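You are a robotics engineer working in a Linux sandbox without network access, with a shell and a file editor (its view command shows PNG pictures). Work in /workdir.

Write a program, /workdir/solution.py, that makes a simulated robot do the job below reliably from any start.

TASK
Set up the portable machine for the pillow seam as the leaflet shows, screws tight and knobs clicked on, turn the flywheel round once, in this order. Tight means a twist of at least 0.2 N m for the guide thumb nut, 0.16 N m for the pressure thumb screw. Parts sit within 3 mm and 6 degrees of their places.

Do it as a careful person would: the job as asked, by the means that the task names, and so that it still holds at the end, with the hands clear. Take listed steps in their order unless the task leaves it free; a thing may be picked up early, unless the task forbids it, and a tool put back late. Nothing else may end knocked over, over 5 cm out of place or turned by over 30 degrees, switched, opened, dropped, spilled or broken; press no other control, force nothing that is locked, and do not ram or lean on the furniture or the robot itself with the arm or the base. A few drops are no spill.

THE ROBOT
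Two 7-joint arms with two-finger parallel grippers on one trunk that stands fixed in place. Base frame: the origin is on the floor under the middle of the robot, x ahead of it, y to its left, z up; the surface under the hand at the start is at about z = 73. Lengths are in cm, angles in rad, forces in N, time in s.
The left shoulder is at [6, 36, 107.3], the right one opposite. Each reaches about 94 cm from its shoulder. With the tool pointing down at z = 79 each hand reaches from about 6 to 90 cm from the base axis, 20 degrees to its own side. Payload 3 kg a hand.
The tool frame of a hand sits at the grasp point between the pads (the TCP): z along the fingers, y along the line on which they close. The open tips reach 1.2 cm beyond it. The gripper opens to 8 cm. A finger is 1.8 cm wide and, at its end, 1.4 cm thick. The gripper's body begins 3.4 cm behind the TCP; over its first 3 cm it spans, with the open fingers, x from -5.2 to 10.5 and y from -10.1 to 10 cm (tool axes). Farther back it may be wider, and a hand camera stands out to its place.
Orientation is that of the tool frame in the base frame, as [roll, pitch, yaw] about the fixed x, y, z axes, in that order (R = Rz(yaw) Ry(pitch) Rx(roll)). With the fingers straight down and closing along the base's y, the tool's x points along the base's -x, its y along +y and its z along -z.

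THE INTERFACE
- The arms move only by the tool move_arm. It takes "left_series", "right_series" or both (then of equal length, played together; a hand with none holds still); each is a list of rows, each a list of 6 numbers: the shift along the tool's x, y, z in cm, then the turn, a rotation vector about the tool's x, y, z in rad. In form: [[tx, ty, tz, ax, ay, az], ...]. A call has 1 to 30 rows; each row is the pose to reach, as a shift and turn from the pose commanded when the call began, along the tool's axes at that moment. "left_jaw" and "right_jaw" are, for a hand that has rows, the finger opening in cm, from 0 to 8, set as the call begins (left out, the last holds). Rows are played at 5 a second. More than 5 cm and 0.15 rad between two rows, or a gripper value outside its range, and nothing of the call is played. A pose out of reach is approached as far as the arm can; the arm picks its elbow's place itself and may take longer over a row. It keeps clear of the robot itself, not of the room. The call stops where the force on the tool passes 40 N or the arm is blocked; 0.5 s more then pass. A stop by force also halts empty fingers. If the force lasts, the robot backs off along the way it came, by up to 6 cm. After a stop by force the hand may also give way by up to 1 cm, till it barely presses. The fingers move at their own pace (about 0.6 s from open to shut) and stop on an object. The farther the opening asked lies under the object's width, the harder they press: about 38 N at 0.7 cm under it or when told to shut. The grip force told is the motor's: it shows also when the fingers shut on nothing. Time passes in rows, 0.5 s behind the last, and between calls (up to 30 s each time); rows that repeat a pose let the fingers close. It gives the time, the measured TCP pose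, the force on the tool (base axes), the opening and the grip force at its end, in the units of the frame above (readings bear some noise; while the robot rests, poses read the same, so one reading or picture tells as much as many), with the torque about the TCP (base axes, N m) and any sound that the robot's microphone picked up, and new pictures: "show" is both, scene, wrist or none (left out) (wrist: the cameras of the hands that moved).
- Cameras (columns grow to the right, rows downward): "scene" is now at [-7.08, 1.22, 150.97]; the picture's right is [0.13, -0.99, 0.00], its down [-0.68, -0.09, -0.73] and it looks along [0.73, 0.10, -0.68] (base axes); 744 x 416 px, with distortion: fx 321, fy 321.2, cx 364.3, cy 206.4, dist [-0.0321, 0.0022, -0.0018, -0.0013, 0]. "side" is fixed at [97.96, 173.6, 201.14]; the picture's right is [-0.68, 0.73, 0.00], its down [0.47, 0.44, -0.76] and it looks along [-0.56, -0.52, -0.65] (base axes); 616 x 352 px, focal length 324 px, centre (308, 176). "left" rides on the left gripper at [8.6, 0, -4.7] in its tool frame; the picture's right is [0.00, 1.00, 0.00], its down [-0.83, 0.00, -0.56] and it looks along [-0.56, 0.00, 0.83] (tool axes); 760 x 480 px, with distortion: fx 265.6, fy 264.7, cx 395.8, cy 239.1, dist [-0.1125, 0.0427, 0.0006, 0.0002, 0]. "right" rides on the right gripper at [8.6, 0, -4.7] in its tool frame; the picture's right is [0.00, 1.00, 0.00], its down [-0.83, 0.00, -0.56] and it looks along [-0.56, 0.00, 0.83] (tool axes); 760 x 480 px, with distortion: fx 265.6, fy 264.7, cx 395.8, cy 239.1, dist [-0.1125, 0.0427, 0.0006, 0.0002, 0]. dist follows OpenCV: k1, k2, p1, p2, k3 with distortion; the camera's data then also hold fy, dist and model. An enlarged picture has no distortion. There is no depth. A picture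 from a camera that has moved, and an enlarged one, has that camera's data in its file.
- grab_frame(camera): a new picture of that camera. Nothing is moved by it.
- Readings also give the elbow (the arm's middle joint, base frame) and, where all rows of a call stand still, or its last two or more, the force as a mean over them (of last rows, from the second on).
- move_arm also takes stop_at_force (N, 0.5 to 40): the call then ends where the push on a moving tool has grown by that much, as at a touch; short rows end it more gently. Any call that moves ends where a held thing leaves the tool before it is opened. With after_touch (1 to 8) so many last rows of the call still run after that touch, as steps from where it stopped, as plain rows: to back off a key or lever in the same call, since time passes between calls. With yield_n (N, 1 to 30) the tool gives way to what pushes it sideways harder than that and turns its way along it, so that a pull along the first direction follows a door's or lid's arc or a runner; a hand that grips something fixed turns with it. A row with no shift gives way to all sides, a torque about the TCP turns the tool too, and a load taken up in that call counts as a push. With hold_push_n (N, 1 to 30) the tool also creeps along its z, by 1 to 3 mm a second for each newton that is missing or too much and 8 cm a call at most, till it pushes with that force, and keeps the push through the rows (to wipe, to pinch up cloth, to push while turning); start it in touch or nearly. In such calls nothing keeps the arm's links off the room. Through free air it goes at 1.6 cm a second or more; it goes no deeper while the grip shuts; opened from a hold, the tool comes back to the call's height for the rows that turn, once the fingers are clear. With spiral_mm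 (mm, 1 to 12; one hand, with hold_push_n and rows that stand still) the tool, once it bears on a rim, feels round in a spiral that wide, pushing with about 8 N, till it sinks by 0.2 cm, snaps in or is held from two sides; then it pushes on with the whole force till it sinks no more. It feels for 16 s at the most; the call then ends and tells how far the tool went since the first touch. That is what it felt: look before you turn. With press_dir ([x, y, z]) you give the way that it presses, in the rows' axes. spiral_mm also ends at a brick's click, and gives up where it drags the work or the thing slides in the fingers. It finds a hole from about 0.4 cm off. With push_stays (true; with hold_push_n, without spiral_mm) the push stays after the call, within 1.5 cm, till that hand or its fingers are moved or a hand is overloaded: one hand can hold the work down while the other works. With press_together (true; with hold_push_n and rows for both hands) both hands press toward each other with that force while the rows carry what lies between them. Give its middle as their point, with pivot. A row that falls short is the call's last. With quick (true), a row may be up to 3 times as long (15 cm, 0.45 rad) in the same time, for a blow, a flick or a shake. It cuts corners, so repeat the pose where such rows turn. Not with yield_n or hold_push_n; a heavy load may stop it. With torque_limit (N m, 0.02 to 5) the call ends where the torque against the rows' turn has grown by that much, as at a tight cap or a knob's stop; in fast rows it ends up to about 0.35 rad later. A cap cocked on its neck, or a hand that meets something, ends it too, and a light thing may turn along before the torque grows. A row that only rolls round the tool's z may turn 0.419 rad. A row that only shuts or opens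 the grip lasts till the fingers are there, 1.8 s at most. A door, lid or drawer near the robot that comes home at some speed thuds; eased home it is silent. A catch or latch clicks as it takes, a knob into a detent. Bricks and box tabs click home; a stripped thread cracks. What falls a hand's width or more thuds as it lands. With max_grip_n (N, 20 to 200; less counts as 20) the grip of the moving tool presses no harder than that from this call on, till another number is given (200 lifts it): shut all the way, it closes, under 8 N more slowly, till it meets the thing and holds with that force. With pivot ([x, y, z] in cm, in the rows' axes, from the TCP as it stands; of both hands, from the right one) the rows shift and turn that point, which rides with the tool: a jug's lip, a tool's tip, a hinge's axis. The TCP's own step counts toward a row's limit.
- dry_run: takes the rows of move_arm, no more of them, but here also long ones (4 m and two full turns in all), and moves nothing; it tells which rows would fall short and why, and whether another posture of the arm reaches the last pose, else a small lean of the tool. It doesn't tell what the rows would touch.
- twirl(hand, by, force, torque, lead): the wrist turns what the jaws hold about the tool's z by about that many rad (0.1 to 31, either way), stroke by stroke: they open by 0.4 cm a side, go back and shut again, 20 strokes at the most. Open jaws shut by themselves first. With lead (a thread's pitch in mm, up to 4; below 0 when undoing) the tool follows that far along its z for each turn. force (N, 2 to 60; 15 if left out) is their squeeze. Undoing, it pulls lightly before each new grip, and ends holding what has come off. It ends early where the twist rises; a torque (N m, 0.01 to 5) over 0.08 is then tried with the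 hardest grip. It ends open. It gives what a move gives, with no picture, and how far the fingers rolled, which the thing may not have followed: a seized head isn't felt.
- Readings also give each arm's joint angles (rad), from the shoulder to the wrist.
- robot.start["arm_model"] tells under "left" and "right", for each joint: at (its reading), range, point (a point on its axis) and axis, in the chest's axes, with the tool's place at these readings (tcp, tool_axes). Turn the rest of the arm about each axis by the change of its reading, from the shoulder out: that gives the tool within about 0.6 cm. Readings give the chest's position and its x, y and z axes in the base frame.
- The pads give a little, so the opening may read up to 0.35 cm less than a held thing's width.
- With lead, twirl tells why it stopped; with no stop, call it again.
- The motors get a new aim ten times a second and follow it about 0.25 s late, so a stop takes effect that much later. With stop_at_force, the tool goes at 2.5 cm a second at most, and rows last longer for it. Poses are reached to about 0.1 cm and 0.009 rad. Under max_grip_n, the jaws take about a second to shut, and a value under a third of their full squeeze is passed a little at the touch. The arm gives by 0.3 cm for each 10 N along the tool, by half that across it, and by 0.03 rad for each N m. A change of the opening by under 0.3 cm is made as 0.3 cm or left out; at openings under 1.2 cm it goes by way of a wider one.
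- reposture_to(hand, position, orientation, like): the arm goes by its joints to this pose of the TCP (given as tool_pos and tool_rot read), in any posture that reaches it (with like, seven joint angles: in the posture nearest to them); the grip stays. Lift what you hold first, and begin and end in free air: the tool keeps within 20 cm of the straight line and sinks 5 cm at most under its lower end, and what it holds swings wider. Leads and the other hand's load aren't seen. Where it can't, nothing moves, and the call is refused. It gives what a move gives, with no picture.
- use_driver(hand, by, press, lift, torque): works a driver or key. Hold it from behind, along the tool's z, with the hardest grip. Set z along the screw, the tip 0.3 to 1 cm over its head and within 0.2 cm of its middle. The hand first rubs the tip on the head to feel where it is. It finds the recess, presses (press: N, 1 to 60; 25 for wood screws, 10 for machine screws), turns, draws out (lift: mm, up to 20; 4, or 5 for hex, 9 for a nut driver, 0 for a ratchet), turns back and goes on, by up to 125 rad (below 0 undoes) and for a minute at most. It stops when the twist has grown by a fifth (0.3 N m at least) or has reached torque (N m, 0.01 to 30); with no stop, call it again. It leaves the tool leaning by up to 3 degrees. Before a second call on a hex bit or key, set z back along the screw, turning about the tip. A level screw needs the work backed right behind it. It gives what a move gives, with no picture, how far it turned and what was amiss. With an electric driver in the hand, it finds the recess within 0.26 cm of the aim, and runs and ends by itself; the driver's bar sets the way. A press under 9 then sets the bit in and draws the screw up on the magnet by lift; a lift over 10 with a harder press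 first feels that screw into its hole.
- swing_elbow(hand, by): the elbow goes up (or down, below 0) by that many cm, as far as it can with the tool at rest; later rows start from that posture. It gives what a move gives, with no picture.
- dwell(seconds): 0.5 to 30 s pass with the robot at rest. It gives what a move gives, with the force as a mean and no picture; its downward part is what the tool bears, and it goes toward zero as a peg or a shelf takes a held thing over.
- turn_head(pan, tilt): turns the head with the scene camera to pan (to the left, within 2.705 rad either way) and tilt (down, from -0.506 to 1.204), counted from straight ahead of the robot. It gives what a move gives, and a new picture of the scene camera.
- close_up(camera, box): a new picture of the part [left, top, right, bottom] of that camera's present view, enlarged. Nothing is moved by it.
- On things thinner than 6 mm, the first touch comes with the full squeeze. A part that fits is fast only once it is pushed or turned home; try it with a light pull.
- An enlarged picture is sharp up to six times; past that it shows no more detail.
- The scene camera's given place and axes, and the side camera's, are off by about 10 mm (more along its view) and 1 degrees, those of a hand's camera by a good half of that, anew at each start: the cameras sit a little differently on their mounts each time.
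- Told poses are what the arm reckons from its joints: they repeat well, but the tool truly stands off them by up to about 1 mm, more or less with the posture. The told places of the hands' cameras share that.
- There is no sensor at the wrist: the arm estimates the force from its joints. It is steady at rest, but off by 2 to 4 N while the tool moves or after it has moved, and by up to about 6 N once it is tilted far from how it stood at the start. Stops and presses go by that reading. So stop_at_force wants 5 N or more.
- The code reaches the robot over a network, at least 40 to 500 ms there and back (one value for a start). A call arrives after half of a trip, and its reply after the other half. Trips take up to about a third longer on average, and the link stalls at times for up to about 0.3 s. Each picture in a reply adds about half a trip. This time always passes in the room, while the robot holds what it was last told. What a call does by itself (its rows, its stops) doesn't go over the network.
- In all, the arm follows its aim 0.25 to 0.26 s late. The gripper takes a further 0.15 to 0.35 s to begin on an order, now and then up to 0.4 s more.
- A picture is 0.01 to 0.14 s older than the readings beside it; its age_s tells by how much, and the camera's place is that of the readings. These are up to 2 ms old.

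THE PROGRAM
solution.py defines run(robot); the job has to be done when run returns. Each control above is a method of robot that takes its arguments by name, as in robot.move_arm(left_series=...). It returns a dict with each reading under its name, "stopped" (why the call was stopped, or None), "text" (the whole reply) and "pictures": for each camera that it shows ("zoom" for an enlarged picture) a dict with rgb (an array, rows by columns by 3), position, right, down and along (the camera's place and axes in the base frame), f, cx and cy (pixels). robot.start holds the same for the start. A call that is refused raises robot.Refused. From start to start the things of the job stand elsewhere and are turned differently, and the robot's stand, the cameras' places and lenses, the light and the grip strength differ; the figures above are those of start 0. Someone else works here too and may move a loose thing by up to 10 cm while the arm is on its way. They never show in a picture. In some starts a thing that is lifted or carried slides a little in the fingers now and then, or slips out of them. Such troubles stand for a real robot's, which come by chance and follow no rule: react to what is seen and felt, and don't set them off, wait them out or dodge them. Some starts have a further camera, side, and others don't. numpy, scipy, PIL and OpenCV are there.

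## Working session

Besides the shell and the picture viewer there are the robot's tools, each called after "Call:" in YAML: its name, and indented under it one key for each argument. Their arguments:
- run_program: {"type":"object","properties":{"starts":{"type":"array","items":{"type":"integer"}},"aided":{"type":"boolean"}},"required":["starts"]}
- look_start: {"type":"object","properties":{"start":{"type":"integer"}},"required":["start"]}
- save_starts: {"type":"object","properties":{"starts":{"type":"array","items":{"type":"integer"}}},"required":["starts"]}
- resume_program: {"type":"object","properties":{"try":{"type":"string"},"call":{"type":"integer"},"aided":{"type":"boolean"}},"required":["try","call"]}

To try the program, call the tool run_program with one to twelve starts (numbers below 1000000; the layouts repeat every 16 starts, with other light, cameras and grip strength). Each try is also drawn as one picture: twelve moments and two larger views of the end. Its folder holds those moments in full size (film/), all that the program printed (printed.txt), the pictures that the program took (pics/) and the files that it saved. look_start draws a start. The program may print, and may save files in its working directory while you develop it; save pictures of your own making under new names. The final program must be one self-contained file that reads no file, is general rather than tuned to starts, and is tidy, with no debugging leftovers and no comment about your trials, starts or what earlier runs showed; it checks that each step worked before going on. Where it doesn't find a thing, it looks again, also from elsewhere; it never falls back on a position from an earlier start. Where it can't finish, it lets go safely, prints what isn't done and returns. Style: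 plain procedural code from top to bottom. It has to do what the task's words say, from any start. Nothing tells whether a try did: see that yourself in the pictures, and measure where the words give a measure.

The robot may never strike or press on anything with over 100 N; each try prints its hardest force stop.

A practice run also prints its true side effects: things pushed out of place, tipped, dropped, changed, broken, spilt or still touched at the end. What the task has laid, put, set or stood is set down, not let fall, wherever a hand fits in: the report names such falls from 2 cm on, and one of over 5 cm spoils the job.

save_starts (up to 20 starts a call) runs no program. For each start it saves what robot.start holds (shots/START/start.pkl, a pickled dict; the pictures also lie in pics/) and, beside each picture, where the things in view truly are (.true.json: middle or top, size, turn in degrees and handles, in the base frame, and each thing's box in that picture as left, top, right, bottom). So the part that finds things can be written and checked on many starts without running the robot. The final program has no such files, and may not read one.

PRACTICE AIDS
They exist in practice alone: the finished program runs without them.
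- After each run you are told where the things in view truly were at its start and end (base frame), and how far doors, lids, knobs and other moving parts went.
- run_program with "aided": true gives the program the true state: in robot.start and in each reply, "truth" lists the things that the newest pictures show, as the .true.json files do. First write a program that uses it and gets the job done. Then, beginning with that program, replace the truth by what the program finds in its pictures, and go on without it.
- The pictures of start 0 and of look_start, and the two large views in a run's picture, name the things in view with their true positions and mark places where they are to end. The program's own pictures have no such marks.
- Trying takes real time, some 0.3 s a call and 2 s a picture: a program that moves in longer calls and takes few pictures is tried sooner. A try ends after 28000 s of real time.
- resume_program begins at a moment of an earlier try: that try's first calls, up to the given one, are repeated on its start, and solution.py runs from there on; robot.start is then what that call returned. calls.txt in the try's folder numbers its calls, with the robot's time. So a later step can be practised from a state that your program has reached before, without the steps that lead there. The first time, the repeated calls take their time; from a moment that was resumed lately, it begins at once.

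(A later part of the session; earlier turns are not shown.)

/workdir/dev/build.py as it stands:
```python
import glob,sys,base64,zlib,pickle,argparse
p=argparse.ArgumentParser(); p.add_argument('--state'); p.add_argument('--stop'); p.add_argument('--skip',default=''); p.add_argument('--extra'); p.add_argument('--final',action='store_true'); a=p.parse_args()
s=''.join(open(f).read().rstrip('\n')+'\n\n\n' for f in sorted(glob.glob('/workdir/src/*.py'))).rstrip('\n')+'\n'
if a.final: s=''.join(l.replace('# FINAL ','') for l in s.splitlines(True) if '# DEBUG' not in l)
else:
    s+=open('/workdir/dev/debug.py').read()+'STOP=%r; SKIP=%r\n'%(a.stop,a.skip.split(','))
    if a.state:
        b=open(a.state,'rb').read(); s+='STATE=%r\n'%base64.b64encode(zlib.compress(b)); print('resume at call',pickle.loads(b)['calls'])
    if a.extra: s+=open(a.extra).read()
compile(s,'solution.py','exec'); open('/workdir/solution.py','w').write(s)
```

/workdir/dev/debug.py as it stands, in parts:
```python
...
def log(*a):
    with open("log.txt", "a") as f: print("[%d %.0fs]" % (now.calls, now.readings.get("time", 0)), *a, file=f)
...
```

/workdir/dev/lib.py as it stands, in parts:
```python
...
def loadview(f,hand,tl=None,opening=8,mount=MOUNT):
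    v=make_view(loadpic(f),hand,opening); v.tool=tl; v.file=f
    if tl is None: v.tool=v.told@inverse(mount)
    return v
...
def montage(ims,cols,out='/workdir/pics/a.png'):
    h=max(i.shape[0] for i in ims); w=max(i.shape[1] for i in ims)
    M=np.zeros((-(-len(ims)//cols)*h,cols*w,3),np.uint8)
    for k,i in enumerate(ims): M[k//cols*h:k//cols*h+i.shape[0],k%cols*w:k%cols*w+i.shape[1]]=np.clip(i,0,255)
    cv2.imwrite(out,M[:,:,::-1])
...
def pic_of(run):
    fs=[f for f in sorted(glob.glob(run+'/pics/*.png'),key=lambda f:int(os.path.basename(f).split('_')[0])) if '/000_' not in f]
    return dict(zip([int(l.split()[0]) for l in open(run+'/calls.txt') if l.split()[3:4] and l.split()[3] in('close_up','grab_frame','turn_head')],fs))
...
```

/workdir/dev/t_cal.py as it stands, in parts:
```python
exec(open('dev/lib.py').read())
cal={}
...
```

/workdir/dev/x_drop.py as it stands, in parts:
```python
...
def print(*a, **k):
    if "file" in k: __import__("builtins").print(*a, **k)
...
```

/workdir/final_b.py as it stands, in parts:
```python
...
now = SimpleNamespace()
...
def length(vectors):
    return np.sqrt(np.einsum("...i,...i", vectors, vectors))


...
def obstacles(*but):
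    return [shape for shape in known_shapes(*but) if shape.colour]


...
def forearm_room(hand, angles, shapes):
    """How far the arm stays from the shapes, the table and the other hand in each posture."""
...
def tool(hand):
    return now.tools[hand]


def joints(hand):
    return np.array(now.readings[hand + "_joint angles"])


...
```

Call:
run_program:
  starts: [207,208,209,210,211,212,213,214,215,217,218,219]
  aided: false

```text
start 207: the program ran to its end; ended at 2097 s after 1052 calls; force stops 0; side effects: none; picture: runs/052_start207/film.png
truly, at the start (base frame, cm): portable machine middle [63.2, 7.5, 84.2], turned 0.0 degrees; bobbin case middle [51.8, 38.0, 74.4], turned -90.0 degrees; wound bobbin middle [60.5, 30.9, 73.6], turned -72.0 degrees; throat plate middle [61.3, 38.5, 74.7], turned -90.0 degrees; bobbin cover middle [51.8, 49.7, 74.5], turned -90.0 degrees; half-inch edge guide middle [72.6, 39.0, 74.3], turned -90.0 degrees; bed extension middle [69.2, 49.0, 75.6], turned -90.0 degrees; spool felt middle [66.8, -18.5, 74.7], turned -90.0 degrees; top spool middle [60.9, -26.0, 75.9], turned -168.0 degrees; spare bobbin middle [49.3, -27.0, 74.3], turned 169.0 degrees; guide thumb nut middle [57.5, 48.5, 74.4], turned -90.0 degrees; pressure thumb screw middle [72.0, -23.4, 74.5], turned 42.0 degrees; tension knob middle [58.6, -8.1, 73.8], turned 74.0 degrees; width knob middle [80.4, -16.2, 73.8], turned -101.0 degrees; spool holder pin middle [74.0, -26.5, 74.5], turned 74.0 degrees; spool cap middle [51.7, -20.1, 74.3], turned 81.0 degrees
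truly, at the end (base frame, cm): portable machine middle [70.8, 18.0, 84.2], turned -91.0 degrees; throat plate middle [69.4, 27.4, 78.4], turned -91.0 degrees; bobbin cover middle [67.8, 27.3, 79.0], turned -92.0 degrees; half-inch edge guide middle [68.2, 23.1, 78.8], turned -89.0 degrees; bed extension middle [71.1, 33.7, 76.3], turned -91.0 degrees; spool felt middle [72.5, 9.7, 94.8], turned -43.0 degrees; top spool middle [72.5, 9.7, 97.2], turned -151.0 degrees; spare bobbin middle [72.5, 3.3, 94.4], turned -87.0 degrees; guide thumb nut middle [66.0, 21.4, 79.9], turned -58.0 degrees; pressure thumb screw middle [72.9, 27.9, 94.4], turned 46.0 degrees; tension knob middle [72.8, 22.1, 94.3], turned 58.0 degrees; width knob middle [72.7, 16.1, 94.3], turned -41.0 degrees; spool holder pin middle [72.6, 9.7, 96.9], turned -94.0 degrees; spool cap middle [72.6, 9.7, 100.1], turned 101.0 degrees; flywheel middle [72.4, -1.2, 89.8], turned to 370.8 degrees (shut 0.0, open 360.0); thread parts tray middle [63.0, -22.5, 74.0], turned -90.0 degrees
truly, parts that move: flywheel turns from 0 (shut) to 360 (open) degrees: 370.8 at the start, 370.8 to 370.8 on the way, 370.8 at the end
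extension: the extension is not where it was
The machine is set up and its flywheel turned round once.

start 208: the program ran to its end; ended at 2255 s after 1096 calls; force stops 0; side effects: none; picture: runs/052_start208/film.png
truly, at the start (base frame, cm): portable machine middle [62.8, 28.0, 84.2], turned 1.0 degrees; bobbin case middle [51.8, 43.0, 74.4], turned -90.0 degrees; wound bobbin middle [56.5, 50.5, 74.3], turned 9.0 degrees; throat plate middle [61.3, 43.5, 74.7], turned -90.0 degrees; bobbin cover middle [51.8, 54.7, 74.5], turned -90.0 degrees; half-inch edge guide middle [72.6, 44.0, 74.3], turned -90.0 degrees; bed extension middle [69.2, 54.0, 75.6], turned -90.0 degrees; spool felt middle [66.8, -13.5, 74.7], turned -90.0 degrees; top spool middle [53.0, -24.1, 75.9], turned 144.0 degrees; spare bobbin middle [55.4, -19.2, 74.3], turned -5.0 degrees; guide thumb nut middle [46.4, 42.5, 74.0], turned 92.0 degrees; pressure thumb screw middle [83.4, -21.5, 73.8], turned 113.0 degrees; tension knob middle [65.7, -2.1, 73.8], turned 170.0 degrees; width knob middle [75.5, -16.6, 74.5], turned -127.0 degrees; spool holder pin middle [63.4, -22.5, 74.5], turned -148.0 degrees; spool cap middle [52.3, -14.9, 74.3], turned 59.0 degrees
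truly, at the end (base frame, cm): portable machine middle [71.0, 22.3, 84.2], turned -86.0 degrees; bobbin case middle [67.1, 31.5, 77.5], turned -42.0 degrees; throat plate middle [68.7, 31.5, 78.4], turned -86.0 degrees; bobbin cover middle [67.1, 31.4, 79.0], turned -86.0 degrees; half-inch edge guide middle [67.9, 27.2, 78.8], turned -83.0 degrees; bed extension middle [69.9, 38.0, 76.3], turned -86.0 degrees; spool felt middle [73.4, 14.1, 94.8], turned 106.0 degrees; top spool middle [73.4, 14.1, 97.2], turned -168.0 degrees; spare bobbin middle [73.9, 7.8, 94.4], turned -137.0 degrees; guide thumb nut middle [65.9, 25.3, 79.9], turned -93.0 degrees; pressure thumb screw middle [72.2, 32.3, 94.4], turned 179.0 degrees; tension knob middle [72.6, 26.5, 94.3], turned 114.0 degrees; width knob middle [73.0, 20.5, 94.3], turned -50.0 degrees; spool holder pin middle [73.4, 14.1, 97.0], turned -161.0 degrees; spool cap middle [73.4, 14.1, 100.2], turned 123.0 degrees; flywheel middle [74.1, 3.3, 89.8], turned to 371.1 degrees (shut 0.0, open 360.0)
truly, parts that move: flywheel turns from 0 (shut) to 360 (open) degrees: 371.1 at the start, 371.1 to 371.1 on the way, 371.1 at the end
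plate: the plate is not where it was
extension: the extension is not where it was
The machine is set up and its flywheel turned round once.

start 209: the program ran to its end; ended at 2145 s after 1033 calls; force stops 0; side effects: none; picture: runs/052_start209/film.png
truly, at the start (base frame, cm): portable machine middle [70.9, -2.7, 84.2], turned 179.0 degrees; bobbin case middle [56.8, 23.0, 74.4], turned -90.0 degrees; wound bobbin middle [74.7, 27.8, 74.3], turned 35.0 degrees; throat plate middle [66.3, 23.5, 74.7], turned -90.0 degrees; bobbin cover middle [56.8, 34.7, 74.5], turned -90.0 degrees; half-inch edge guide middle [87.8, 19.9, 73.6], turned -162.0 degrees; bed extension middle [74.2, 34.0, 75.6], turned -90.0 degrees; spool felt middle [71.8, -33.5, 74.7], turned -90.0 degrees; top spool middle [74.4, -39.8, 75.9], turned 3.0 degrees; spare bobbin middle [75.4, -47.4, 73.6], turned 73.0 degrees; guide thumb nut middle [63.6, 33.2, 74.4], turned 37.0 degrees; pressure thumb screw middle [87.5, -36.3, 73.8], turned -93.0 degrees; tension knob middle [69.4, -23.5, 73.8], turned -76.0 degrees; width knob middle [85.6, -24.8, 73.8], turned -168.0 degrees; spool holder pin middle [68.5, -43.7, 74.7], turned -135.0 degrees; spool cap middle [57.3, -36.0, 74.3], turned -82.0 degrees
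truly, at the end (base frame, cm): portable machine middle [64.0, -0.5, 84.2], turned -109.0 degrees; bobbin case middle [63.9, 9.6, 77.5], turned -155.0 degrees; throat plate middle [65.5, 8.9, 78.4], turned -109.0 degrees; bobbin cover middle [63.8, 9.4, 79.0], turned -109.0 degrees; half-inch edge guide middle [63.0, 5.1, 78.8], turned -109.0 degrees; bed extension middle [69.2, 14.4, 76.3], turned -109.0 degrees; spool felt middle [63.1, -8.9, 94.8], turned 174.0 degrees; top spool middle [63.0, -9.0, 97.2], turned 27.0 degrees; spare bobbin middle [60.9, -15.0, 94.4], turned 68.0 degrees; guide thumb nut middle [60.4, 4.3, 79.9], turned -26.0 degrees; pressure thumb screw middle [69.0, 8.3, 94.4], turned -75.0 degrees; tension knob middle [67.1, 2.8, 94.3], turned 163.0 degrees; width knob middle [65.1, -2.9, 94.3], turned -172.0 degrees; spool holder pin middle [63.0, -8.9, 96.9], turned 143.0 degrees; spool cap middle [63.0, -8.9, 100.1], turned -52.0 degrees; flywheel middle [59.5, -19.2, 89.8], turned to 372.6 degrees (shut 0.0, open 360.0)
truly, parts that move: flywheel turns from 0 (shut) to 360 (open) degrees: 372.6 at the start, 372.6 to 372.6 on the way, 372.6 at the end
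guide: stopped in row 21 (left hand): the held thing left the tool
The machine is set up and its flywheel turned round once.

start 210: the program ran to its end; ended at 2205 s after 972 calls; force stops 0; side effects: none; picture: runs/052_start210/film.png
truly, at the start (base frame, cm): portable machine middle [67.0, -1.2, 84.2], turned 96.0 degrees; bobbin case middle [46.8, 28.0, 74.4], turned -90.0 degrees; wound bobbin middle [44.4, 32.2, 74.3], turned -10.0 degrees; throat plate middle [56.3, 28.5, 74.7], turned -90.0 degrees; bobbin cover middle [46.8, 39.7, 74.5], turned -90.0 degrees; half-inch edge guide middle [67.6, 29.0, 74.3], turned -90.0 degrees; bed extension middle [64.2, 39.0, 75.6], turned -90.0 degrees; spool felt middle [61.8, -28.5, 74.7], turned -90.0 degrees; top spool middle [51.7, -36.2, 75.9], turned -171.0 degrees; spare bobbin middle [45.9, -39.5, 74.3], turned 141.0 degrees; guide thumb nut middle [59.8, 34.1, 74.4], turned 82.0 degrees; pressure thumb screw middle [71.1, -30.2, 74.5], turned 145.0 degrees; tension knob middle [50.4, -31.6, 74.5], turned 86.0 degrees; width knob middle [75.7, -36.6, 73.8], turned 102.0 degrees; spool holder pin middle [56.3, -37.6, 74.5], turned 176.0 degrees; spool cap middle [42.7, -18.0, 73.6], turned -31.0 degrees
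truly, at the end (base frame, cm): portable machine middle [64.8, 1.6, 84.2], turned -79.0 degrees; bobbin case middle [59.6, 10.2, 77.5], turned -138.0 degrees; wound bobbin middle [59.7, 10.3, 77.6], turned 2.0 degrees; throat plate middle [61.4, 10.4, 78.4], turned -79.0 degrees; bobbin cover middle [59.7, 10.0, 79.0], turned -79.0 degrees; half-inch edge guide middle [61.2, 5.9, 78.8], turned -79.0 degrees; bed extension middle [61.8, 16.9, 76.3], turned -79.0 degrees; spool felt middle [68.2, -6.2, 94.8], turned 42.0 degrees; top spool middle [68.3, -6.2, 97.2], turned -145.0 degrees; spare bobbin middle [69.6, -12.5, 94.4], turned 110.0 degrees; guide thumb nut middle [59.4, 3.8, 79.9], turned -15.0 degrees; pressure thumb screw middle [64.7, 11.6, 94.4], turned -168.0 degrees; tension knob middle [65.9, 5.9, 94.3], turned -156.0 degrees; width knob middle [67.1, 0.1, 94.3], turned 142.0 degrees; spool holder pin middle [68.3, -6.2, 96.9], turned 71.0 degrees; spool cap middle [68.3, -6.2, 100.1], turned -34.0 degrees
pin: stopped in row 10 (left hand): the held thing left the tool
The machine is set up and its flywheel turned round once.

start 211: the program ran to its end; ended at 2351 s after 998 calls; force stops 0; side effects: none; picture: runs/052_start211/film.png
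truly, at the start (base frame, cm): portable machine middle [64.1, 16.4, 84.2], turned 116.0 degrees; bobbin case middle [46.3, 40.8, 74.4], turned 94.0 degrees; wound bobbin middle [44.4, 50.0, 74.3], turned 50.0 degrees; throat plate middle [56.3, 43.5, 74.7], turned -90.0 degrees; bobbin cover middle [46.8, 54.7, 74.5], turned -90.0 degrees; half-inch edge guide middle [67.6, 44.0, 74.3], turned -90.0 degrees; bed extension middle [63.7, 52.7, 75.6], turned 93.0 degrees; spool felt middle [61.8, -13.5, 74.7], turned -90.0 degrees; top spool middle [57.4, -20.8, 75.9], turned -124.0 degrees; spare bobbin middle [62.2, -17.9, 74.3], turned 179.0 degrees; guide thumb nut middle [52.5, 53.5, 74.4], turned -90.0 degrees; pressure thumb screw middle [76.8, -14.7, 73.8], turned -150.0 degrees; tension knob middle [48.6, -15.8, 74.5], turned -132.0 degrees; width knob middle [67.2, -18.8, 74.5], turned 78.0 degrees; spool holder pin middle [61.8, -21.5, 77.1], turned -90.0 degrees; spool cap middle [54.5, -14.9, 74.3], turned -102.0 degrees
truly, at the end (base frame, cm): portable machine middle [64.7, 16.0, 84.2], turned -87.0 degrees; bobbin case middle [61.0, 25.3, 77.5], turned 36.0 degrees; throat plate middle [62.7, 25.3, 78.4], turned -87.0 degrees; bobbin cover middle [61.0, 25.2, 79.0], turned -88.0 degrees; half-inch edge guide middle [61.7, 21.0, 78.8], turned -84.0 degrees; bed extension middle [63.9, 31.6, 76.3], turned 92.0 degrees; spool felt middle [67.1, 7.8, 94.8], turned 122.0 degrees; top spool middle [66.9, 7.7, 97.2], turned -108.0 degrees; spare bobbin middle [67.3, 1.4, 94.4], turned -117.0 degrees; guide thumb nut middle [59.6, 19.0, 79.9], turned -25.0 degrees; pressure thumb screw middle [66.1, 26.0, 94.4], turned -160.0 degrees; tension knob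 middle [66.4, 20.2, 94.3], turned -116.0 degrees; width knob middle [66.7, 14.2, 94.3], turned -26.0 degrees; spool holder pin middle [67.0, 7.8, 96.9], turned -28.0 degrees; spool cap middle [67.0, 7.8, 100.1], turned -102.0 degrees; flywheel middle [67.5, -3.1, 89.8], turned to 372.1 degrees (shut 0.0, open 360.0)
truly, parts that move: flywheel turns from 0 (shut) to 360 (open) degrees: 372.1 at the start, 372.1 to 372.1 on the way, 372.1 at the end
pin: the pin has turned in the fingers
pin: stopped in row 2 (right hand): the force on the tool changed by as much as was asked
pin: stopped in row 3 (right hand): the force on the tool changed by as much as was asked
pin: stopped in row 1 (left hand): the force on the tool changed by as much as was asked
pin: stopped in row 2 (left hand): the force on the tool changed by as much as was asked
pin: stopped in row 2 (left hand): the force on the tool changed by as much as was asked
The machine is set up and its flywheel turned round once.

start 212: the program ran to its end; ended at 2212 s after 1064 calls; force stops 0; side effects: none; picture: runs/052_start212/film.png
truly, at the start (base frame, cm): portable machine middle [65.3, 13.9, 84.2], turned 44.0 degrees; bobbin case middle [51.8, 38.0, 74.4], turned -90.0 degrees; wound bobbin middle [52.8, 43.2, 74.3], turned 88.0 degrees; throat plate middle [61.3, 38.5, 74.7], turned -90.0 degrees; bobbin cover middle [51.8, 49.7, 74.5], turned -90.0 degrees; half-inch edge guide middle [72.6, 39.0, 74.3], turned -90.0 degrees; bed extension middle [69.2, 49.0, 75.6], turned -90.0 degrees; spool felt middle [66.8, -18.5, 74.7], turned -90.0 degrees; top spool middle [59.6, -24.2, 75.9], turned 138.0 degrees; spare bobbin middle [49.1, -27.1, 74.3], turned -165.0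 degrees; guide thumb nut middle [57.2, 46.9, 74.4], turned 113.0 degrees; pressure thumb screw middle [80.9, -8.7, 73.8], turned -27.0 degrees; tension knob middle [53.2, -21.8, 74.5], turned -146.0 degrees; width knob middle [81.4, -26.4, 73.8], turned -113.0 degrees; spool holder pin middle [66.6, -22.9, 74.5], turned 117.0 degrees; spool cap middle [59.1, -16.4, 74.3], turned 105.0 degrees
truly, at the end (base frame, cm): portable machine middle [64.9, 19.1, 84.2], turned -96.0 degrees; throat plate middle [64.2, 28.6, 78.4], turned -96.0 degrees; bobbin cover middle [62.4, 28.7, 79.0], turned -95.0 degrees; half-inch edge guide middle [62.6, 24.4, 78.8], turned -95.0 degrees; bed extension middle [66.4, 34.7, 76.3], turned -96.0 degrees; spool felt middle [65.9, 10.6, 94.8], turned 68.0 degrees; top spool middle [65.9, 10.6, 97.2], turned 162.0 degrees; spare bobbin middle [65.3, 4.3, 94.4], turned -65.0 degrees; guide thumb nut middle [60.3, 22.8, 79.9], turned 41.0 degrees; pressure thumb screw middle [67.7, 28.7, 94.4], turned 2.0 degrees; tension knob middle [67.2, 23.0, 94.3], turned -168.0 degrees; width knob middle [66.6, 17.0, 94.3], turned -92.0 degrees; spool holder pin middle [65.9, 10.6, 97.0], turned -96.0 degrees; spool cap middle [65.9, 10.6, 100.2], turned 54.0 degrees; flywheel middle [64.9, -0.2, 89.8], turned to 371.1 degrees (shut 0.0, open 360.0); thread parts tray middle [63.0, -22.5, 74.0], turned -90.0 degrees
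truly, parts that move: flywheel turns from 0 (shut) to 360 (open) degrees: 371.1 at the start, 371.1 to 371.1 on the way, 371.1 at the end
extension: the extension is not where it was
The machine is set up and its flywheel turned round once.

start 213: the program ran to its end; ended at 2135 s after 1044 calls; force stops 0; side effects: none; picture: runs/052_start213/film.png
truly, at the start (base frame, cm): portable machine middle [73.2, 8.2, 84.2], turned -88.0 degrees; bobbin case middle [55.4, 35.7, 74.4], turned -136.0 degrees; wound bobbin middle [65.1, 38.6, 74.3], turned 174.0 degrees; throat plate middle [66.3, 33.5, 74.7], turned -90.0 degrees; bobbin cover middle [54.8, 44.8, 74.5], turned -173.0 degrees; half-inch edge guide middle [78.2, 34.5, 74.3], turned -150.0 degrees; bed extension middle [74.2, 44.0, 75.6], turned -90.0 degrees; spool felt middle [71.8, -23.5, 74.7], turned -90.0 degrees; top spool middle [61.1, -32.9, 75.9], turned 126.0 degrees; spare bobbin middle [55.0, -34.2, 74.3], turned -104.0 degrees; guide thumb nut middle [62.5, 43.5, 74.4], turned -90.0 degrees; pressure thumb screw middle [85.0, -19.8, 73.8], turned 141.0 degrees; tension knob middle [70.4, -14.4, 73.8], turned 140.0 degrees; width knob middle [85.1, -33.1, 73.8], turned -107.0 degrees; spool holder pin middle [75.6, -30.4, 74.5], turned -65.0 degrees; spool cap middle [57.6, -11.9, 73.6], turned 128.0 degrees
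truly, at the end (base frame, cm): portable machine middle [74.9, 10.4, 84.2], turned -87.0 degrees; throat plate middle [72.8, 19.6, 78.4], turned -87.0 degrees; bobbin cover middle [71.1, 19.4, 79.0], turned -87.0 degrees; half-inch edge guide middle [72.0, 15.2, 78.8], turned -87.0 degrees; bed extension middle [74.0, 26.0, 76.3], turned -87.0 degrees; spool felt middle [77.3, 2.2, 94.8], turned 112.0 degrees; top spool middle [77.2, 2.2, 97.2], turned 163.0 degrees; spare bobbin middle [77.6, -4.2, 94.4], turned -148.0 degrees; guide thumb nut middle [69.8, 13.4, 79.9], turned -55.0 degrees; pressure thumb screw middle [76.3, 20.3, 94.4], turned -168.0 degrees; tension knob middle [76.6, 14.6, 94.3], turned 153.0 degrees; width knob middle [76.9, 8.6, 94.3], turned -73.0 degrees; spool holder pin middle [77.3, 2.2, 96.9], turned -158.0 degrees; spool cap middle [77.3, 2.2, 100.1], turned 138.0 degrees; flywheel middle [77.9, -8.7, 89.8], turned to 372.2 degrees (shut 0.0, open 360.0)
truly, parts that move: flywheel turns from 0 (shut) to 360 (open) degrees: 372.2 at the start, 372.2 to 372.2 on the way, 372.2 at the end
guide: stopped in row 7 (right hand): the held thing left the tool
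pin: stopped in row 3 (right hand): the arm was blocked (forearm on something outside)
The machine is set up and its flywheel turned round once.

start 214: the program ran to its end; ended at 1950 s after 934 calls; force stops 0; side effects: none; picture: runs/052_start214/film.png
truly, at the start (base frame, cm): portable machine middle [69.2, 0.6, 84.2], turned 53.0 degrees; bobbin case middle [56.8, 28.0, 74.4], turned -90.0 degrees; wound bobbin middle [56.8, 34.0, 74.3], turned -90.0 degrees; throat plate middle [66.3, 28.5, 74.7], turned -90.0 degrees; bobbin cover middle [56.8, 39.7, 74.5], turned -90.0 degrees; half-inch edge guide middle [77.9, 28.2, 74.3], turned 132.0 degrees; bed extension middle [74.2, 39.0, 75.6], turned -90.0 degrees; spool felt middle [71.8, -28.5, 74.7], turned -90.0 degrees; top spool middle [65.4, -34.9, 75.9], turned 163.0 degrees; spare bobbin middle [52.4, -42.2, 73.6], turned 116.0 degrees; guide thumb nut middle [62.5, 36.9, 74.4], turned 22.0 degrees; pressure thumb screw middle [76.8, -33.5, 74.5], turned -18.0 degrees; tension knob middle [56.8, -28.5, 74.5], turned -90.0 degrees; width knob middle [86.2, -26.5, 73.8], turned -16.0 degrees; spool holder pin middle [57.7, -39.9, 74.6], turned -109.0 degrees; spool cap middle [66.3, -28.3, 74.3], turned -21.0 degrees
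truly, at the end (base frame, cm): portable machine middle [62.6, 4.8, 84.2], turned -97.0 degrees; bobbin case middle [60.4, 14.6, 77.5], turned -143.0 degrees; throat plate middle [62.1, 14.3, 78.4], turned -96.0 degrees; bobbin cover middle [60.4, 14.5, 79.0], turned -97.0 degrees; half-inch edge guide middle [60.5, 10.3, 78.8], turned -93.0 degrees; bed extension middle [64.4, 20.4, 76.3], turned -96.0 degrees; spool felt middle [63.5, -3.6, 94.8], turned -66.0 degrees; top spool middle [63.4, -3.6, 97.2], turned -173.0 degrees; spare bobbin middle [62.7, -10.0, 94.4], turned 20.0 degrees; guide thumb nut middle [58.1, 8.7, 79.9], turned -67.0 degrees; pressure thumb screw middle [65.6, 14.4, 94.4], turned -87.0 degrees; tension knob middle [64.9, 8.7, 94.3], turned -7.0 degrees; width knob middle [64.2, 2.7, 94.3], turned 7.0 degrees; spool holder pin middle [63.5, -3.6, 97.0], turned 137.0 degrees; spool cap middle [63.5, -3.6, 100.2], turned -56.0 degrees; flywheel middle [62.2, -14.5, 89.8], turned to 371.3 degrees (shut 0.0, open 360.0)
truly, parts that move: flywheel turns from 0 (shut) to 360 (open) degrees: 371.3 at the start, 371.3 to 371.3 on the way, 371.3 at the end
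nut: stopped in row 5 (left hand): the held thing left the tool
The machine is set up and its flywheel turned round once.

start 215: the program ran to its end; ended at 2152 s after 910 calls; force stops 0; side effects: none; picture: runs/052_start215/film.png
truly, at the start (base frame, cm): portable machine middle [59.5, 9.0, 84.2], turned -167.0 degrees; bobbin case middle [46.8, 38.0, 74.4], turned -90.0 degrees; wound bobbin middle [46.8, 44.0, 74.3], turned -90.0 degrees; throat plate middle [56.3, 38.5, 74.7], turned -90.0 degrees; bobbin cover middle [46.8, 49.7, 74.5], turned -90.0 degrees; half-inch edge guide middle [67.6, 39.0, 74.3], turned -90.0 degrees; bed extension middle [64.2, 49.0, 75.6], turned -90.0 degrees; spool felt middle [61.8, -18.5, 74.7], turned -90.0 degrees; top spool middle [59.2, -26.6, 75.9], turned 89.0 degrees; spare bobbin middle [58.5, -33.1, 73.6], turned -94.0 degrees; guide thumb nut middle [53.2, 45.3, 74.4], turned -54.0 degrees; pressure thumb screw middle [76.2, -26.8, 73.8], turned -140.0 degrees; tension knob middle [58.0, -8.0, 73.8], turned 0.0 degrees; width knob middle [71.1, -20.5, 74.5], turned 149.0 degrees; spool holder pin middle [63.7, -26.3, 74.5], turned 144.0 degrees; spool cap middle [47.8, -19.7, 74.3], turned -62.0 degrees
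truly, at the end (base frame, cm): portable machine middle [71.5, 12.6, 84.2], turned -87.0 degrees; bobbin case middle [67.9, 21.9, 77.5], turned -134.0 degrees; throat plate middle [69.6, 21.8, 78.4], turned -87.0 degrees; bobbin cover middle [67.9, 21.7, 79.0], turned -87.0 degrees; half-inch edge guide middle [68.7, 17.5, 78.8], turned -86.0 degrees; bed extension middle [70.8, 28.2, 76.3], turned -87.0 degrees; spool felt middle [73.9, 4.4, 94.8], turned 77.0 degrees; top spool middle [73.7, 4.3, 97.2], turned 105.0 degrees; spare bobbin middle [74.1, -2.1, 94.4], turned 134.0 degrees; guide thumb nut middle [66.5, 15.6, 79.9], turned -69.0 degrees; pressure thumb screw middle [73.0, 22.5, 94.4], turned -72.0 degrees; tension knob middle [73.3, 16.7, 94.3], turned -28.0 degrees; width knob middle [73.5, 10.7, 94.3], turned 166.0 degrees; spool holder pin middle [73.8, 4.3, 96.9], turned -133.0 degrees; spool cap middle [73.8, 4.3, 100.1], turned -163.0 degrees; flywheel middle [74.3, -6.5, 89.8], turned to 371.5 degrees (shut 0.0, open 360.0)
truly, parts that move: flywheel turns from 0 (shut) to 360 (open) degrees: 371.5 at the start, 371.5 to 371.5 on the way, 371.5 at the end
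width knob: the width knob is not where it was
The machine is set up and its flywheel turned round once.

start 217: the program ran to its end; ended at 2043 s after 1019 calls; force stops 0; side effects: none; picture: runs/052_start217/film.png
truly, at the start (base frame, cm): portable machine middle [77.0, 11.1, 84.2], turned 171.0 degrees; bobbin case middle [60.9, 32.9, 74.4], turned -89.0 degrees; wound bobbin middle [62.0, 39.1, 74.3], turned 85.0 degrees; throat plate middle [70.4, 33.6, 74.7], turned -89.0 degrees; bobbin cover middle [60.6, 44.5, 74.5], turned -89.0 degrees; half-inch edge guide middle [81.7, 34.3, 74.3], turned -89.0 degrees; bed extension middle [78.0, 44.3, 75.6], turned -89.0 degrees; spool felt middle [76.8, -23.5, 74.7], turned -90.0 degrees; top spool middle [69.2, -31.5, 75.9], turned -90.0 degrees; spare bobbin middle [61.8, -31.5, 74.3], turned -90.0 degrees; guide thumb nut middle [66.3, 43.5, 74.4], turned -89.0 degrees; pressure thumb screw middle [83.6, -26.4, 74.5], turned -165.0 degrees; tension knob middle [58.7, -13.1, 73.8], turned -95.0 degrees; width knob middle [90.7, -18.8, 73.8], turned -50.0 degrees; spool holder pin middle [74.9, -28.9, 74.5], turned 9.0 degrees; spool cap middle [75.5, -15.0, 73.6], turned -92.0 degrees
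truly, at the end (base frame, cm): portable machine middle [69.1, 10.8, 84.2], turned -105.0 degrees; bobbin case middle [68.4, 20.9, 77.5], turned -88.0 degrees; throat plate middle [70.1, 20.3, 78.4], turned -105.0 degrees; bobbin cover middle [68.4, 20.7, 79.0], turned -106.0 degrees; half-inch edge guide middle [67.8, 16.4, 78.8], turned -104.0 degrees; bed extension middle [73.3, 26.0, 76.3], turned -105.0 degrees; spool felt middle [68.7, 2.4, 94.8], turned 120.0 degrees; top spool middle [68.7, 2.4, 97.2], turned -59.0 degrees; spare bobbin middle [67.0, -3.8, 94.4], turned -46.0 degrees; guide thumb nut middle [65.2, 15.3, 79.9], turned -76.0 degrees; pressure thumb screw middle [73.5, 19.9, 94.4], turned -175.0 degrees; tension knob middle [72.0, 14.3, 94.3], turned -81.0 degrees; width knob middle [70.4, 8.5, 94.3], turned 102.0 degrees; spool holder pin middle [68.7, 2.4, 97.0], turned 135.0 degrees; spool cap middle [68.7, 2.4, 100.2], turned 163.0 degrees; flywheel middle [65.8, -8.2, 89.8], turned to 371.5 degrees (shut 0.0, open 360.0)
truly, parts that move: flywheel turns from 0 (shut) to 360 (open) degrees: 371.5 at the start, 371.5 to 371.5 on the way, 371.5 at the end
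The machine is set up and its flywheel turned round once.

start 218: the program ran to its end; ended at 2218 s after 1054 calls; force stops 0; side effects: none; picture: runs/052_start218/film.png
truly, at the start (base frame, cm): portable machine middle [59.0, 1.4, 84.2], turned -8.0 degrees; bobbin case middle [46.8, 28.0, 74.4], turned -90.0 degrees; wound bobbin middle [50.1, 34.5, 74.3], turned -108.0 degrees; throat plate middle [56.3, 28.5, 74.7], turned -90.0 degrees; bobbin cover middle [46.8, 39.7, 74.5], turned -90.0 degrees; half-inch edge guide middle [81.6, 20.0, 73.6], turned -67.0 degrees; bed extension middle [64.2, 39.0, 75.6], turned -90.0 degrees; spool felt middle [63.3, -29.2, 74.7], turned -91.0 degrees; top spool middle [53.1, -38.6, 75.9], turned 126.0 degrees; spare bobbin middle [48.2, -37.0, 74.3], turned -91.0 degrees; guide thumb nut middle [52.5, 38.5, 74.4], turned -90.0 degrees; pressure thumb screw middle [76.6, -37.9, 73.8], turned 163.0 degrees; tension knob middle [47.9, -21.6, 73.8], turned -9.0 degrees; width knob middle [74.3, -20.3, 73.8], turned -58.0 degrees; spool holder pin middle [62.3, -38.6, 74.5], turned -82.0 degrees; spool cap middle [48.6, -16.0, 73.6], turned 37.0 degrees
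truly, at the end (base frame, cm): portable machine middle [63.2, 3.5, 84.2], turned -97.0 degrees; throat plate middle [62.7, 13.0, 78.4], turned -96.0 degrees; bobbin cover middle [61.0, 13.1, 79.0], turned -97.0 degrees; half-inch edge guide middle [61.1, 8.9, 78.8], turned -94.0 degrees; bed extension middle [65.1, 19.0, 76.3], turned -97.0 degrees; spool felt middle [64.1, -4.9, 94.8], turned -83.0 degrees; top spool middle [64.0, -5.0, 97.2], turned 149.0 degrees; spare bobbin middle [63.4, -11.4, 94.4], turned -177.0 degrees; guide thumb nut middle [58.7, 7.3, 79.9], turned -53.0 degrees; pressure thumb screw middle [66.2, 13.1, 94.4], turned -170.0 degrees; tension knob middle [65.6, 7.3, 94.3], turned -45.0 degrees; width knob middle [64.9, 1.4, 94.3], turned 24.0 degrees; spool holder pin middle [64.1, -5.0, 96.9], turned 141.0 degrees; spool cap middle [64.1, -5.0, 100.1], turned 69.0 degrees; flywheel middle [62.8, -15.8, 89.8], turned to 371.3 degrees (shut 0.0, open 360.0); thread parts tray middle [59.4, -33.2, 74.0], turned -91.0 degrees
truly, parts that move: flywheel turns from 0 (shut) to 360 (open) degrees: 371.3 at the start, 371.3 to 371.3 on the way, 371.3 at the end
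plate: stopped in row 6 (right hand): the held thing left the tool
guide: stopped in row 6 (right hand): the held thing left the tool
screw: the screw is not where it was
The machine is set up and its flywheel turned round once.

start 219: the program ran to its end; ended at 2073 s after 916 calls; force stops 0; side effects: none; picture: runs/052_start219/film.png
truly, at the start (base frame, cm): portable machine middle [67.6, 7.0, 84.2], turned -86.0 degrees; bobbin case middle [52.7, 34.6, 74.4], turned 8.0 degrees; wound bobbin middle [46.5, 27.7, 73.6], turned -107.0 degrees; throat plate middle [61.3, 33.5, 74.7], turned -90.0 degrees; bobbin cover middle [51.8, 44.7, 74.5], turned -90.0 degrees; half-inch edge guide middle [72.6, 34.0, 74.3], turned -90.0 degrees; bed extension middle [70.2, 42.8, 75.6], turned -87.0 degrees; spool felt middle [66.8, -23.5, 74.7], turned -90.0 degrees; top spool middle [56.0, -30.2, 75.9], turned 179.0 degrees; spare bobbin middle [64.8, -32.9, 74.3], turned 6.0 degrees; guide thumb nut middle [52.6, 39.5, 74.4], turned 92.0 degrees; pressure thumb screw middle [71.1, -29.5, 74.5], turned -125.0 degrees; tension knob middle [55.1, -12.5, 73.8], turned 167.0 degrees; width knob middle [82.6, -24.3, 73.8], turned 21.0 degrees; spool holder pin middle [72.7, -34.5, 74.5], turned -174.0 degrees; spool cap middle [51.7, -23.6, 74.3], turned -54.0 degrees
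truly, at the end (base frame, cm): portable machine middle [69.1, 7.5, 84.2], turned -80.0 degrees; bobbin case middle [64.2, 16.2, 77.5], turned 49.0 degrees; throat plate middle [66.0, 16.4, 78.4], turned -80.0 degrees; bobbin cover middle [64.3, 16.0, 79.0], turned -80.0 degrees; half-inch edge guide middle [65.6, 11.9, 78.8], turned -80.0 degrees; bed extension middle [66.5, 22.9, 76.3], turned -80.0 degrees; spool felt middle [72.4, -0.4, 94.8], turned -109.0 degrees; top spool middle [72.4, -0.4, 97.2], turned -154.0 degrees; spare bobbin middle [73.5, -6.7, 94.4], turned 46.0 degrees; guide thumb nut middle [63.7, 9.9, 79.9], turned 103.0 degrees; pressure thumb screw middle [69.3, 17.5, 94.4], turned -57.0 degrees; tension knob middle [70.3, 11.8, 94.3], turned 147.0 degrees; width knob middle [71.3, 5.9, 94.3], turned 58.0 degrees; spool holder pin middle [72.4, -0.4, 96.9], turned -169.0 degrees; spool cap middle [72.4, -0.4, 100.1], turned -20.0 degrees; flywheel middle [74.3, -11.1, 89.8], turned to 370.3 degrees (shut 0.0, open 360.0)
truly, parts that move: flywheel turns from 0 (shut) to 360 (open) degrees: 370.3 at the start, 370.3 to 370.3 on the way, 370.3 at the end
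The machine is set up and its flywheel turned round once.
```

```bash
cd /workdir; ls runs/052_start210 runs/052_start210/film | tr '\n' ' '; echo; python3 - <<'E'
exec(open('dev/lib.py').read())
M=pic_of('/workdir/runs/052_start210'); ks=sorted(M)[-5:]; print(ks)
ims=[]
for c in ks:
    im=cv2.imread(M[c])[:,:,::-1]; im=cv2.resize(np.ascontiguousarray(im),None,fx=.4,fy=.4,interpolation=cv2.INTER_AREA); cv2.putText(im,str(c),(2,12),0,.45,(255,255,0)); ims.append(im)
montage(ims,5)
E
```

```text
runs/052_start210: calls.txt film film.png pics printed.txt solution.py  runs/052_start210/film: 00_0s.png 01_47s.png 02_128s.png 03_192s.png 04_306s.png 05_475s.png 06_728s.png 07_947s.png 08_1169s.png 09_1424s.png 10_1798s.png 11_2205s.png 
[949, 954, 959, 964, 969]
```

View /workdir/pics/a.png

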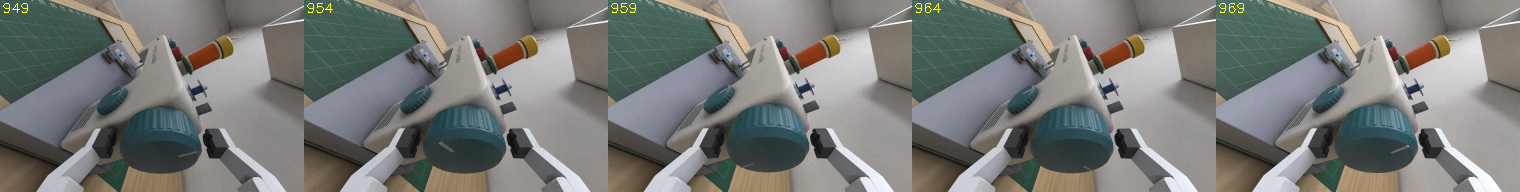

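View /workdir/runs/052_start213/film.png

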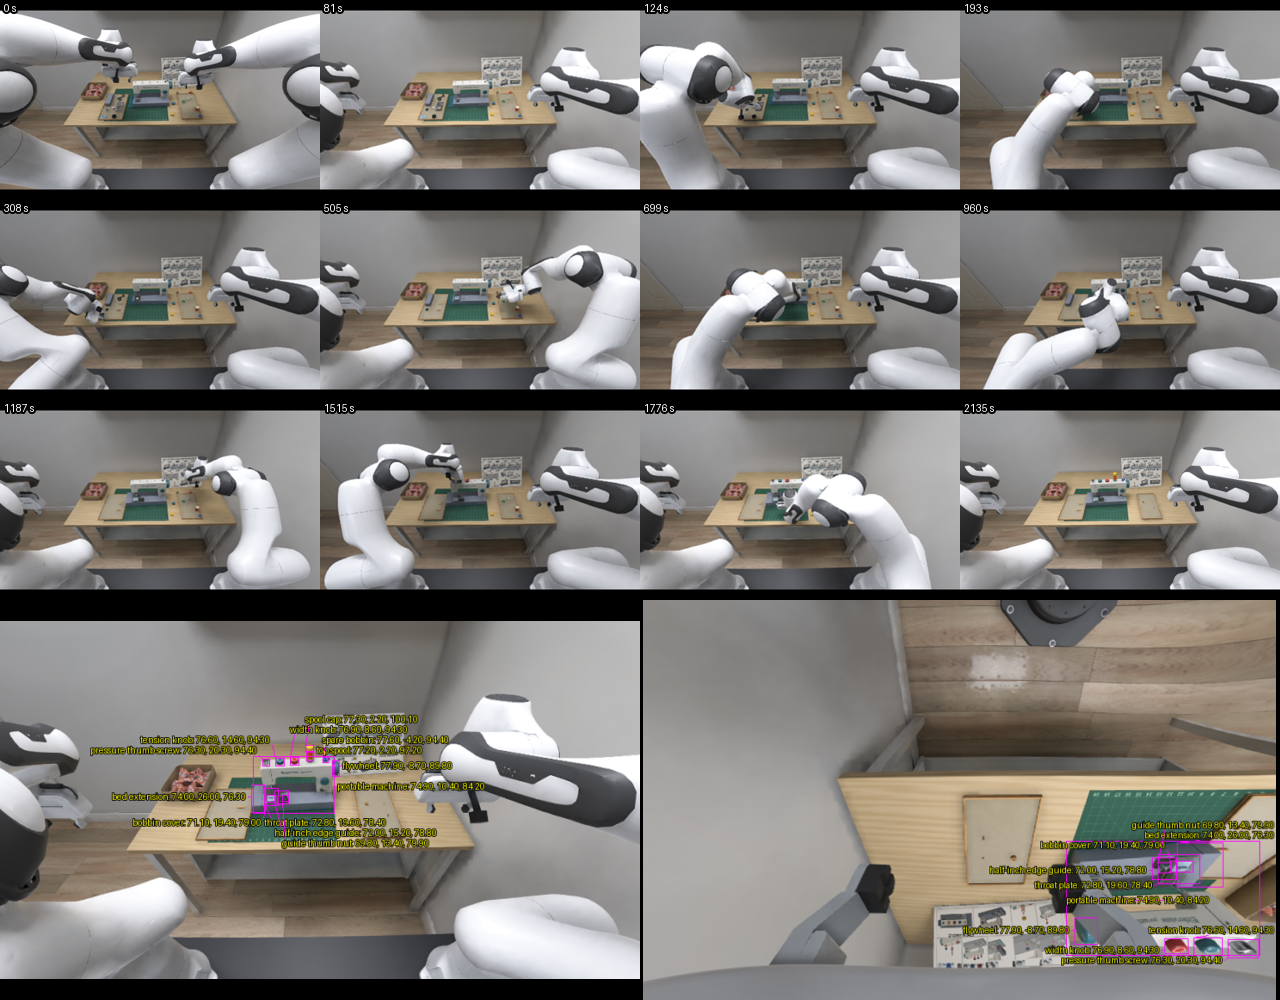

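```bash
cd /workdir; cp -r src src_052; cat >> dev/debug.py <<'E'

_move = move
def move(hand, *poses, **options):
    q0 = joints(hand); ok = _move(hand, *poses, **options)
    if "mat" in now.poses and "leaflet" in now.poses:
        r = forearm_room(hand, joints(hand)[None], obstacles(*[now.subject] * (now.subject == "machine")))[0]
        if r < 0.5 or "blocked" in (now.readings["stopped"] or ""): log("ARM %.1f" % r, hand, q0, joints(hand), tool(hand)[:3, 3])
    return ok
E
python3 dev/build.py --stop felt
```

```text
(no output)
```

Call:
run_program:
  starts: [211,213]
  aided: true

```text
start 211: the program ran to its end; ended at 2285 s after 940 calls; force stops 0; side effects: none; picture: runs/053_start211/film.png
truly, at the start (base frame, cm): portable machine middle [64.1, 16.4, 84.2], turned 116.0 degrees; bobbin case middle [46.3, 40.8, 74.4], turned 94.0 degrees; wound bobbin middle [44.4, 50.0, 74.3], turned 50.0 degrees; throat plate middle [56.3, 43.5, 74.7], turned -90.0 degrees; bobbin cover middle [46.8, 54.7, 74.5], turned -90.0 degrees; half-inch edge guide middle [67.6, 44.0, 74.3], turned -90.0 degrees; bed extension middle [63.7, 52.7, 75.6], turned 93.0 degrees; spool felt middle [61.8, -13.5, 74.7], turned -90.0 degrees; top spool middle [57.4, -20.8, 75.9], turned -124.0 degrees; spare bobbin middle [62.2, -17.9, 74.3], turned 179.0 degrees; guide thumb nut middle [52.5, 53.5, 74.4], turned -90.0 degrees; pressure thumb screw middle [76.8, -14.7, 73.8], turned -150.0 degrees; tension knob middle [48.6, -15.8, 74.5], turned -132.0 degrees; width knob middle [67.2, -18.8, 74.5], turned 78.0 degrees; spool holder pin middle [61.8, -21.5, 77.1], turned -90.0 degrees; spool cap middle [54.5, -14.9, 74.3], turned -102.0 degrees
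truly, at the end (base frame, cm): portable machine middle [67.8, 17.3, 84.2], turned -87.0 degrees; bobbin case middle [64.0, 26.7, 77.5], turned 34.0 degrees; throat plate middle [65.7, 26.6, 78.4], turned -86.0 degrees; bobbin cover middle [64.0, 26.5, 79.0], turned -86.0 degrees; half-inch edge guide middle [64.8, 22.4, 78.8], turned -83.0 degrees; bed extension middle [67.0, 33.1, 76.3], turned -87.0 degrees; spool felt middle [61.8, -13.5, 74.7], turned -90.0 degrees; top spool middle [57.4, -20.8, 75.9], turned -124.0 degrees; spare bobbin middle [70.4, 2.8, 94.4], turned -117.0 degrees; guide thumb nut middle [62.7, 20.4, 79.9], turned -41.0 degrees; pressure thumb screw middle [69.2, 27.3, 94.4], turned -55.0 degrees; tension knob middle [69.5, 21.5, 94.3], turned -69.0 degrees; width knob middle [69.8, 15.5, 94.3], turned -43.0 degrees; spool holder pin middle [70.1, 9.2, 97.0], turned -72.0 degrees; spool cap middle [54.5, -14.9, 74.3], turned -102.0 degrees; flywheel middle [70.7, -1.7, 89.8], turned to 0.0 degrees (shut 0.0, open 360.0)
truly, parts that move: flywheel turns from 0 (shut) to 360 (open) degrees: 0 at the start, 0 to 0 on the way, 0 at the end
extension: stopped in row 4 (left hand): the held thing left the tool
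extension: stopped in row 21 (left hand): the held thing left the tool

start 213: the program ran to its end; ended at 1739 s after 847 calls; force stops 0; side effects: none; picture: runs/053_start213/film.png
truly, at the start (base frame, cm): portable machine middle [73.2, 8.2, 84.2], turned -88.0 degrees; bobbin case middle [55.4, 35.7, 74.4], turned -136.0 degrees; wound bobbin middle [65.1, 38.6, 74.3], turned 174.0 degrees; throat plate middle [66.3, 33.5, 74.7], turned -90.0 degrees; bobbin cover middle [54.8, 44.8, 74.5], turned -173.0 degrees; half-inch edge guide middle [78.2, 34.5, 74.3], turned -150.0 degrees; bed extension middle [74.2, 44.0, 75.6], turned -90.0 degrees; spool felt middle [71.8, -23.5, 74.7], turned -90.0 degrees; top spool middle [61.1, -32.9, 75.9], turned 126.0 degrees; spare bobbin middle [55.0, -34.2, 74.3], turned -104.0 degrees; guide thumb nut middle [62.5, 43.5, 74.4], turned -90.0 degrees; pressure thumb screw middle [85.0, -19.8, 73.8], turned 141.0 degrees; tension knob middle [70.4, -14.4, 73.8], turned 140.0 degrees; width knob middle [85.1, -33.1, 73.8], turned -107.0 degrees; spool holder pin middle [75.6, -30.4, 74.5], turned -65.0 degrees; spool cap middle [57.6, -11.9, 73.6], turned 128.0 degrees
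truly, at the end (base frame, cm): portable machine middle [66.8, 10.4, 84.2], turned -88.0 degrees; bobbin case middle [63.2, 19.8, 77.5], turned -117.0 degrees; wound bobbin middle [63.1, 19.8, 77.6], turned 25.0 degrees; throat plate middle [64.8, 19.7, 78.4], turned -88.0 degrees; bobbin cover middle [63.1, 19.5, 79.0], turned -88.0 degrees; half-inch edge guide middle [63.9, 15.4, 78.8], turned -85.0 degrees; bed extension middle [66.2, 26.0, 76.3], turned -88.0 degrees; spool felt middle [71.9, -23.5, 74.7], turned -90.0 degrees; top spool middle [61.2, -32.8, 75.9], turned 126.0 degrees; spare bobbin middle [69.3, -4.2, 94.4], turned -148.0 degrees; guide thumb nut middle [61.8, 13.5, 79.9], turned -56.0 degrees; pressure thumb screw middle [68.3, 20.4, 94.4], turned 119.0 degrees; tension knob middle [68.5, 14.6, 94.3], turned 80.0 degrees; width knob middle [68.8, 8.6, 94.3], turned -73.0 degrees; spool holder pin middle [69.1, 2.2, 97.0], turned -162.0 degrees; spool cap middle [57.6, -11.9, 73.6], turned 128.0 degrees
cover: the cover has turned in the fingers
```

```bash
cd /workdir; grep -h ARM runs/053_*/log.txt | cut -c1-170 | head; cat > /tmp/t.py <<'E'
import sys
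exec(open('dev/lib.py').read())
run='/workdir/runs/'+sys.argv[1]; M=pic_of(run); t0,t1=map(float,sys.argv[2:4]); out=[]; last=None
for l in open(run+'/calls.txt'):
    w=l.split()
    if not w[0].isdigit() or not t0<=float(w[1])<=t1: continue
    c=int(w[0])
    if c in M:
        v=loadview(M[c],'left'); T=v.tool
        if last is not None and length(last-T[:3,3])<.3: continue
        last=T[:3,3]; out.append('[%d %ss (%.0f,%.0f,%.0f) y%.0f t%.0f]'%(c,w[1][:-2],*T[:3,3],np.degrees(np.arctan2(-T[0,1],T[1,1])),np.degrees(np.arctan2(-T[2,0],-T[2,2]))))
    else: out.append(w[3][0])
print(''.join(out))
E
python3 /tmp/t.py 052_start213 1640 1800; echo; python3 /tmp/t.py 052_start211 1560 2000
```

```text
mmm[794 1645s (77,-4,102) y23 t15]m[796 1648s (77,-4,101) y-41 t15]m[798 1650s (77,-4,99) y-42 t15]m[800 1653s (77,-4,98) y-42 t15]mmmmmmmm[810 1668s (77,-4,101) y-42 t15]mrm[814 1679s (75,-28,87) y115 t24]m[816 1684s (75,-28,79) y114 t24]m[818 1686s (75,-28,76) y114 t24]mmm[822 1693s (75,-28,79) y113 t24]mmmmmrm[830 1735s (60,6,78) y4 t24]mmmmmrrmd[840 1756s (61,13,107) y0 t-15]rmd[848 1760s (61,-1,107) y0 t-15]rrm[856 1771s (60,6,86) y4 t24]m[858 1776s (60,6,79) y4 t24]m[860 1779s (60,6,75) y4 t24]mmm[864 1785s (60,6,79) y4 t24]mmm[868 1796s (70,6,83) y-176 t-75]m

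tttmm[691 1687s (66,26,97) y-173 t-1]m[693 1695s (66,26,100) y-12 t0]mrm[697 1705s (62,-18,86) y-105 t15]m[699 1709s (62,-18,79) y-105 t15]m[701 1713s (62,-18,76) y-105 t15]mmm[705 1721s (62,-18,79) y-105 t15]mmm[709 1731s (67,1,101) y23 t15]m[711 1736s (67,2,101) y-42 t15]m[713 1738s (67,2,98) y-42 t15]m[715 1741s (67,2,97) y-42 t15]mmmmmm[722 1759s (67,2,97) y-42 t15]m[724 1762s (67,2,101) y-42 t15]mrrm[729 1774s (62,-22,89) y15 t0]m[731 1779s (62,-21,82) y15 t0]m[733 1782s (62,-21,78) y15 t-0]mmmmmm[740 1794s (62,-21,82) y15 t-0]mmm[744 1806s (67,8,102) y97 t0]mmm[749 1816s (49,6,80) y33 t0]mmmmmmmmmrrmd[764 1847s (49,13,107) y0 t-15]rmd[772 1855s (49,-1,107) y0 t-15]rm[779 1865s (49,6,88) y-15 t-0]m[781 1870s (49,6,81) y-15 t-0]m[783 1874s (49,6,78) y-15 t-0]mmm[787 1882s (49,6,81) y-15 t0]mmm[791 1892s (67,8,102) y38 t-0]m[793 1896s (67,8,102) y-27 t-0]m[795 1898s (67,8,101) y-27 t1]mmmm[800 1910s (49,6,80) y-28 t2]mmmmmmmmmrmd[814 1937s (49,13,107) y-0 t-15]rmd[822 1945s (49,-1,107) y-0 t-15]rm[829 1959s (49,6,88) y-150 t-0]m[831 1964s (49,6,81) y-150 t0]m[833 1967s (49,6,78) y-150 t0]mmm[837 1975s (49,6,81) y-150 t-0]mmmm[842 1990s (67,8,103) y22 t0]mm[846 1996s (67,8,100) y-42 t0]m[848 2000s (67,8,99) y-42 t-0]
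```

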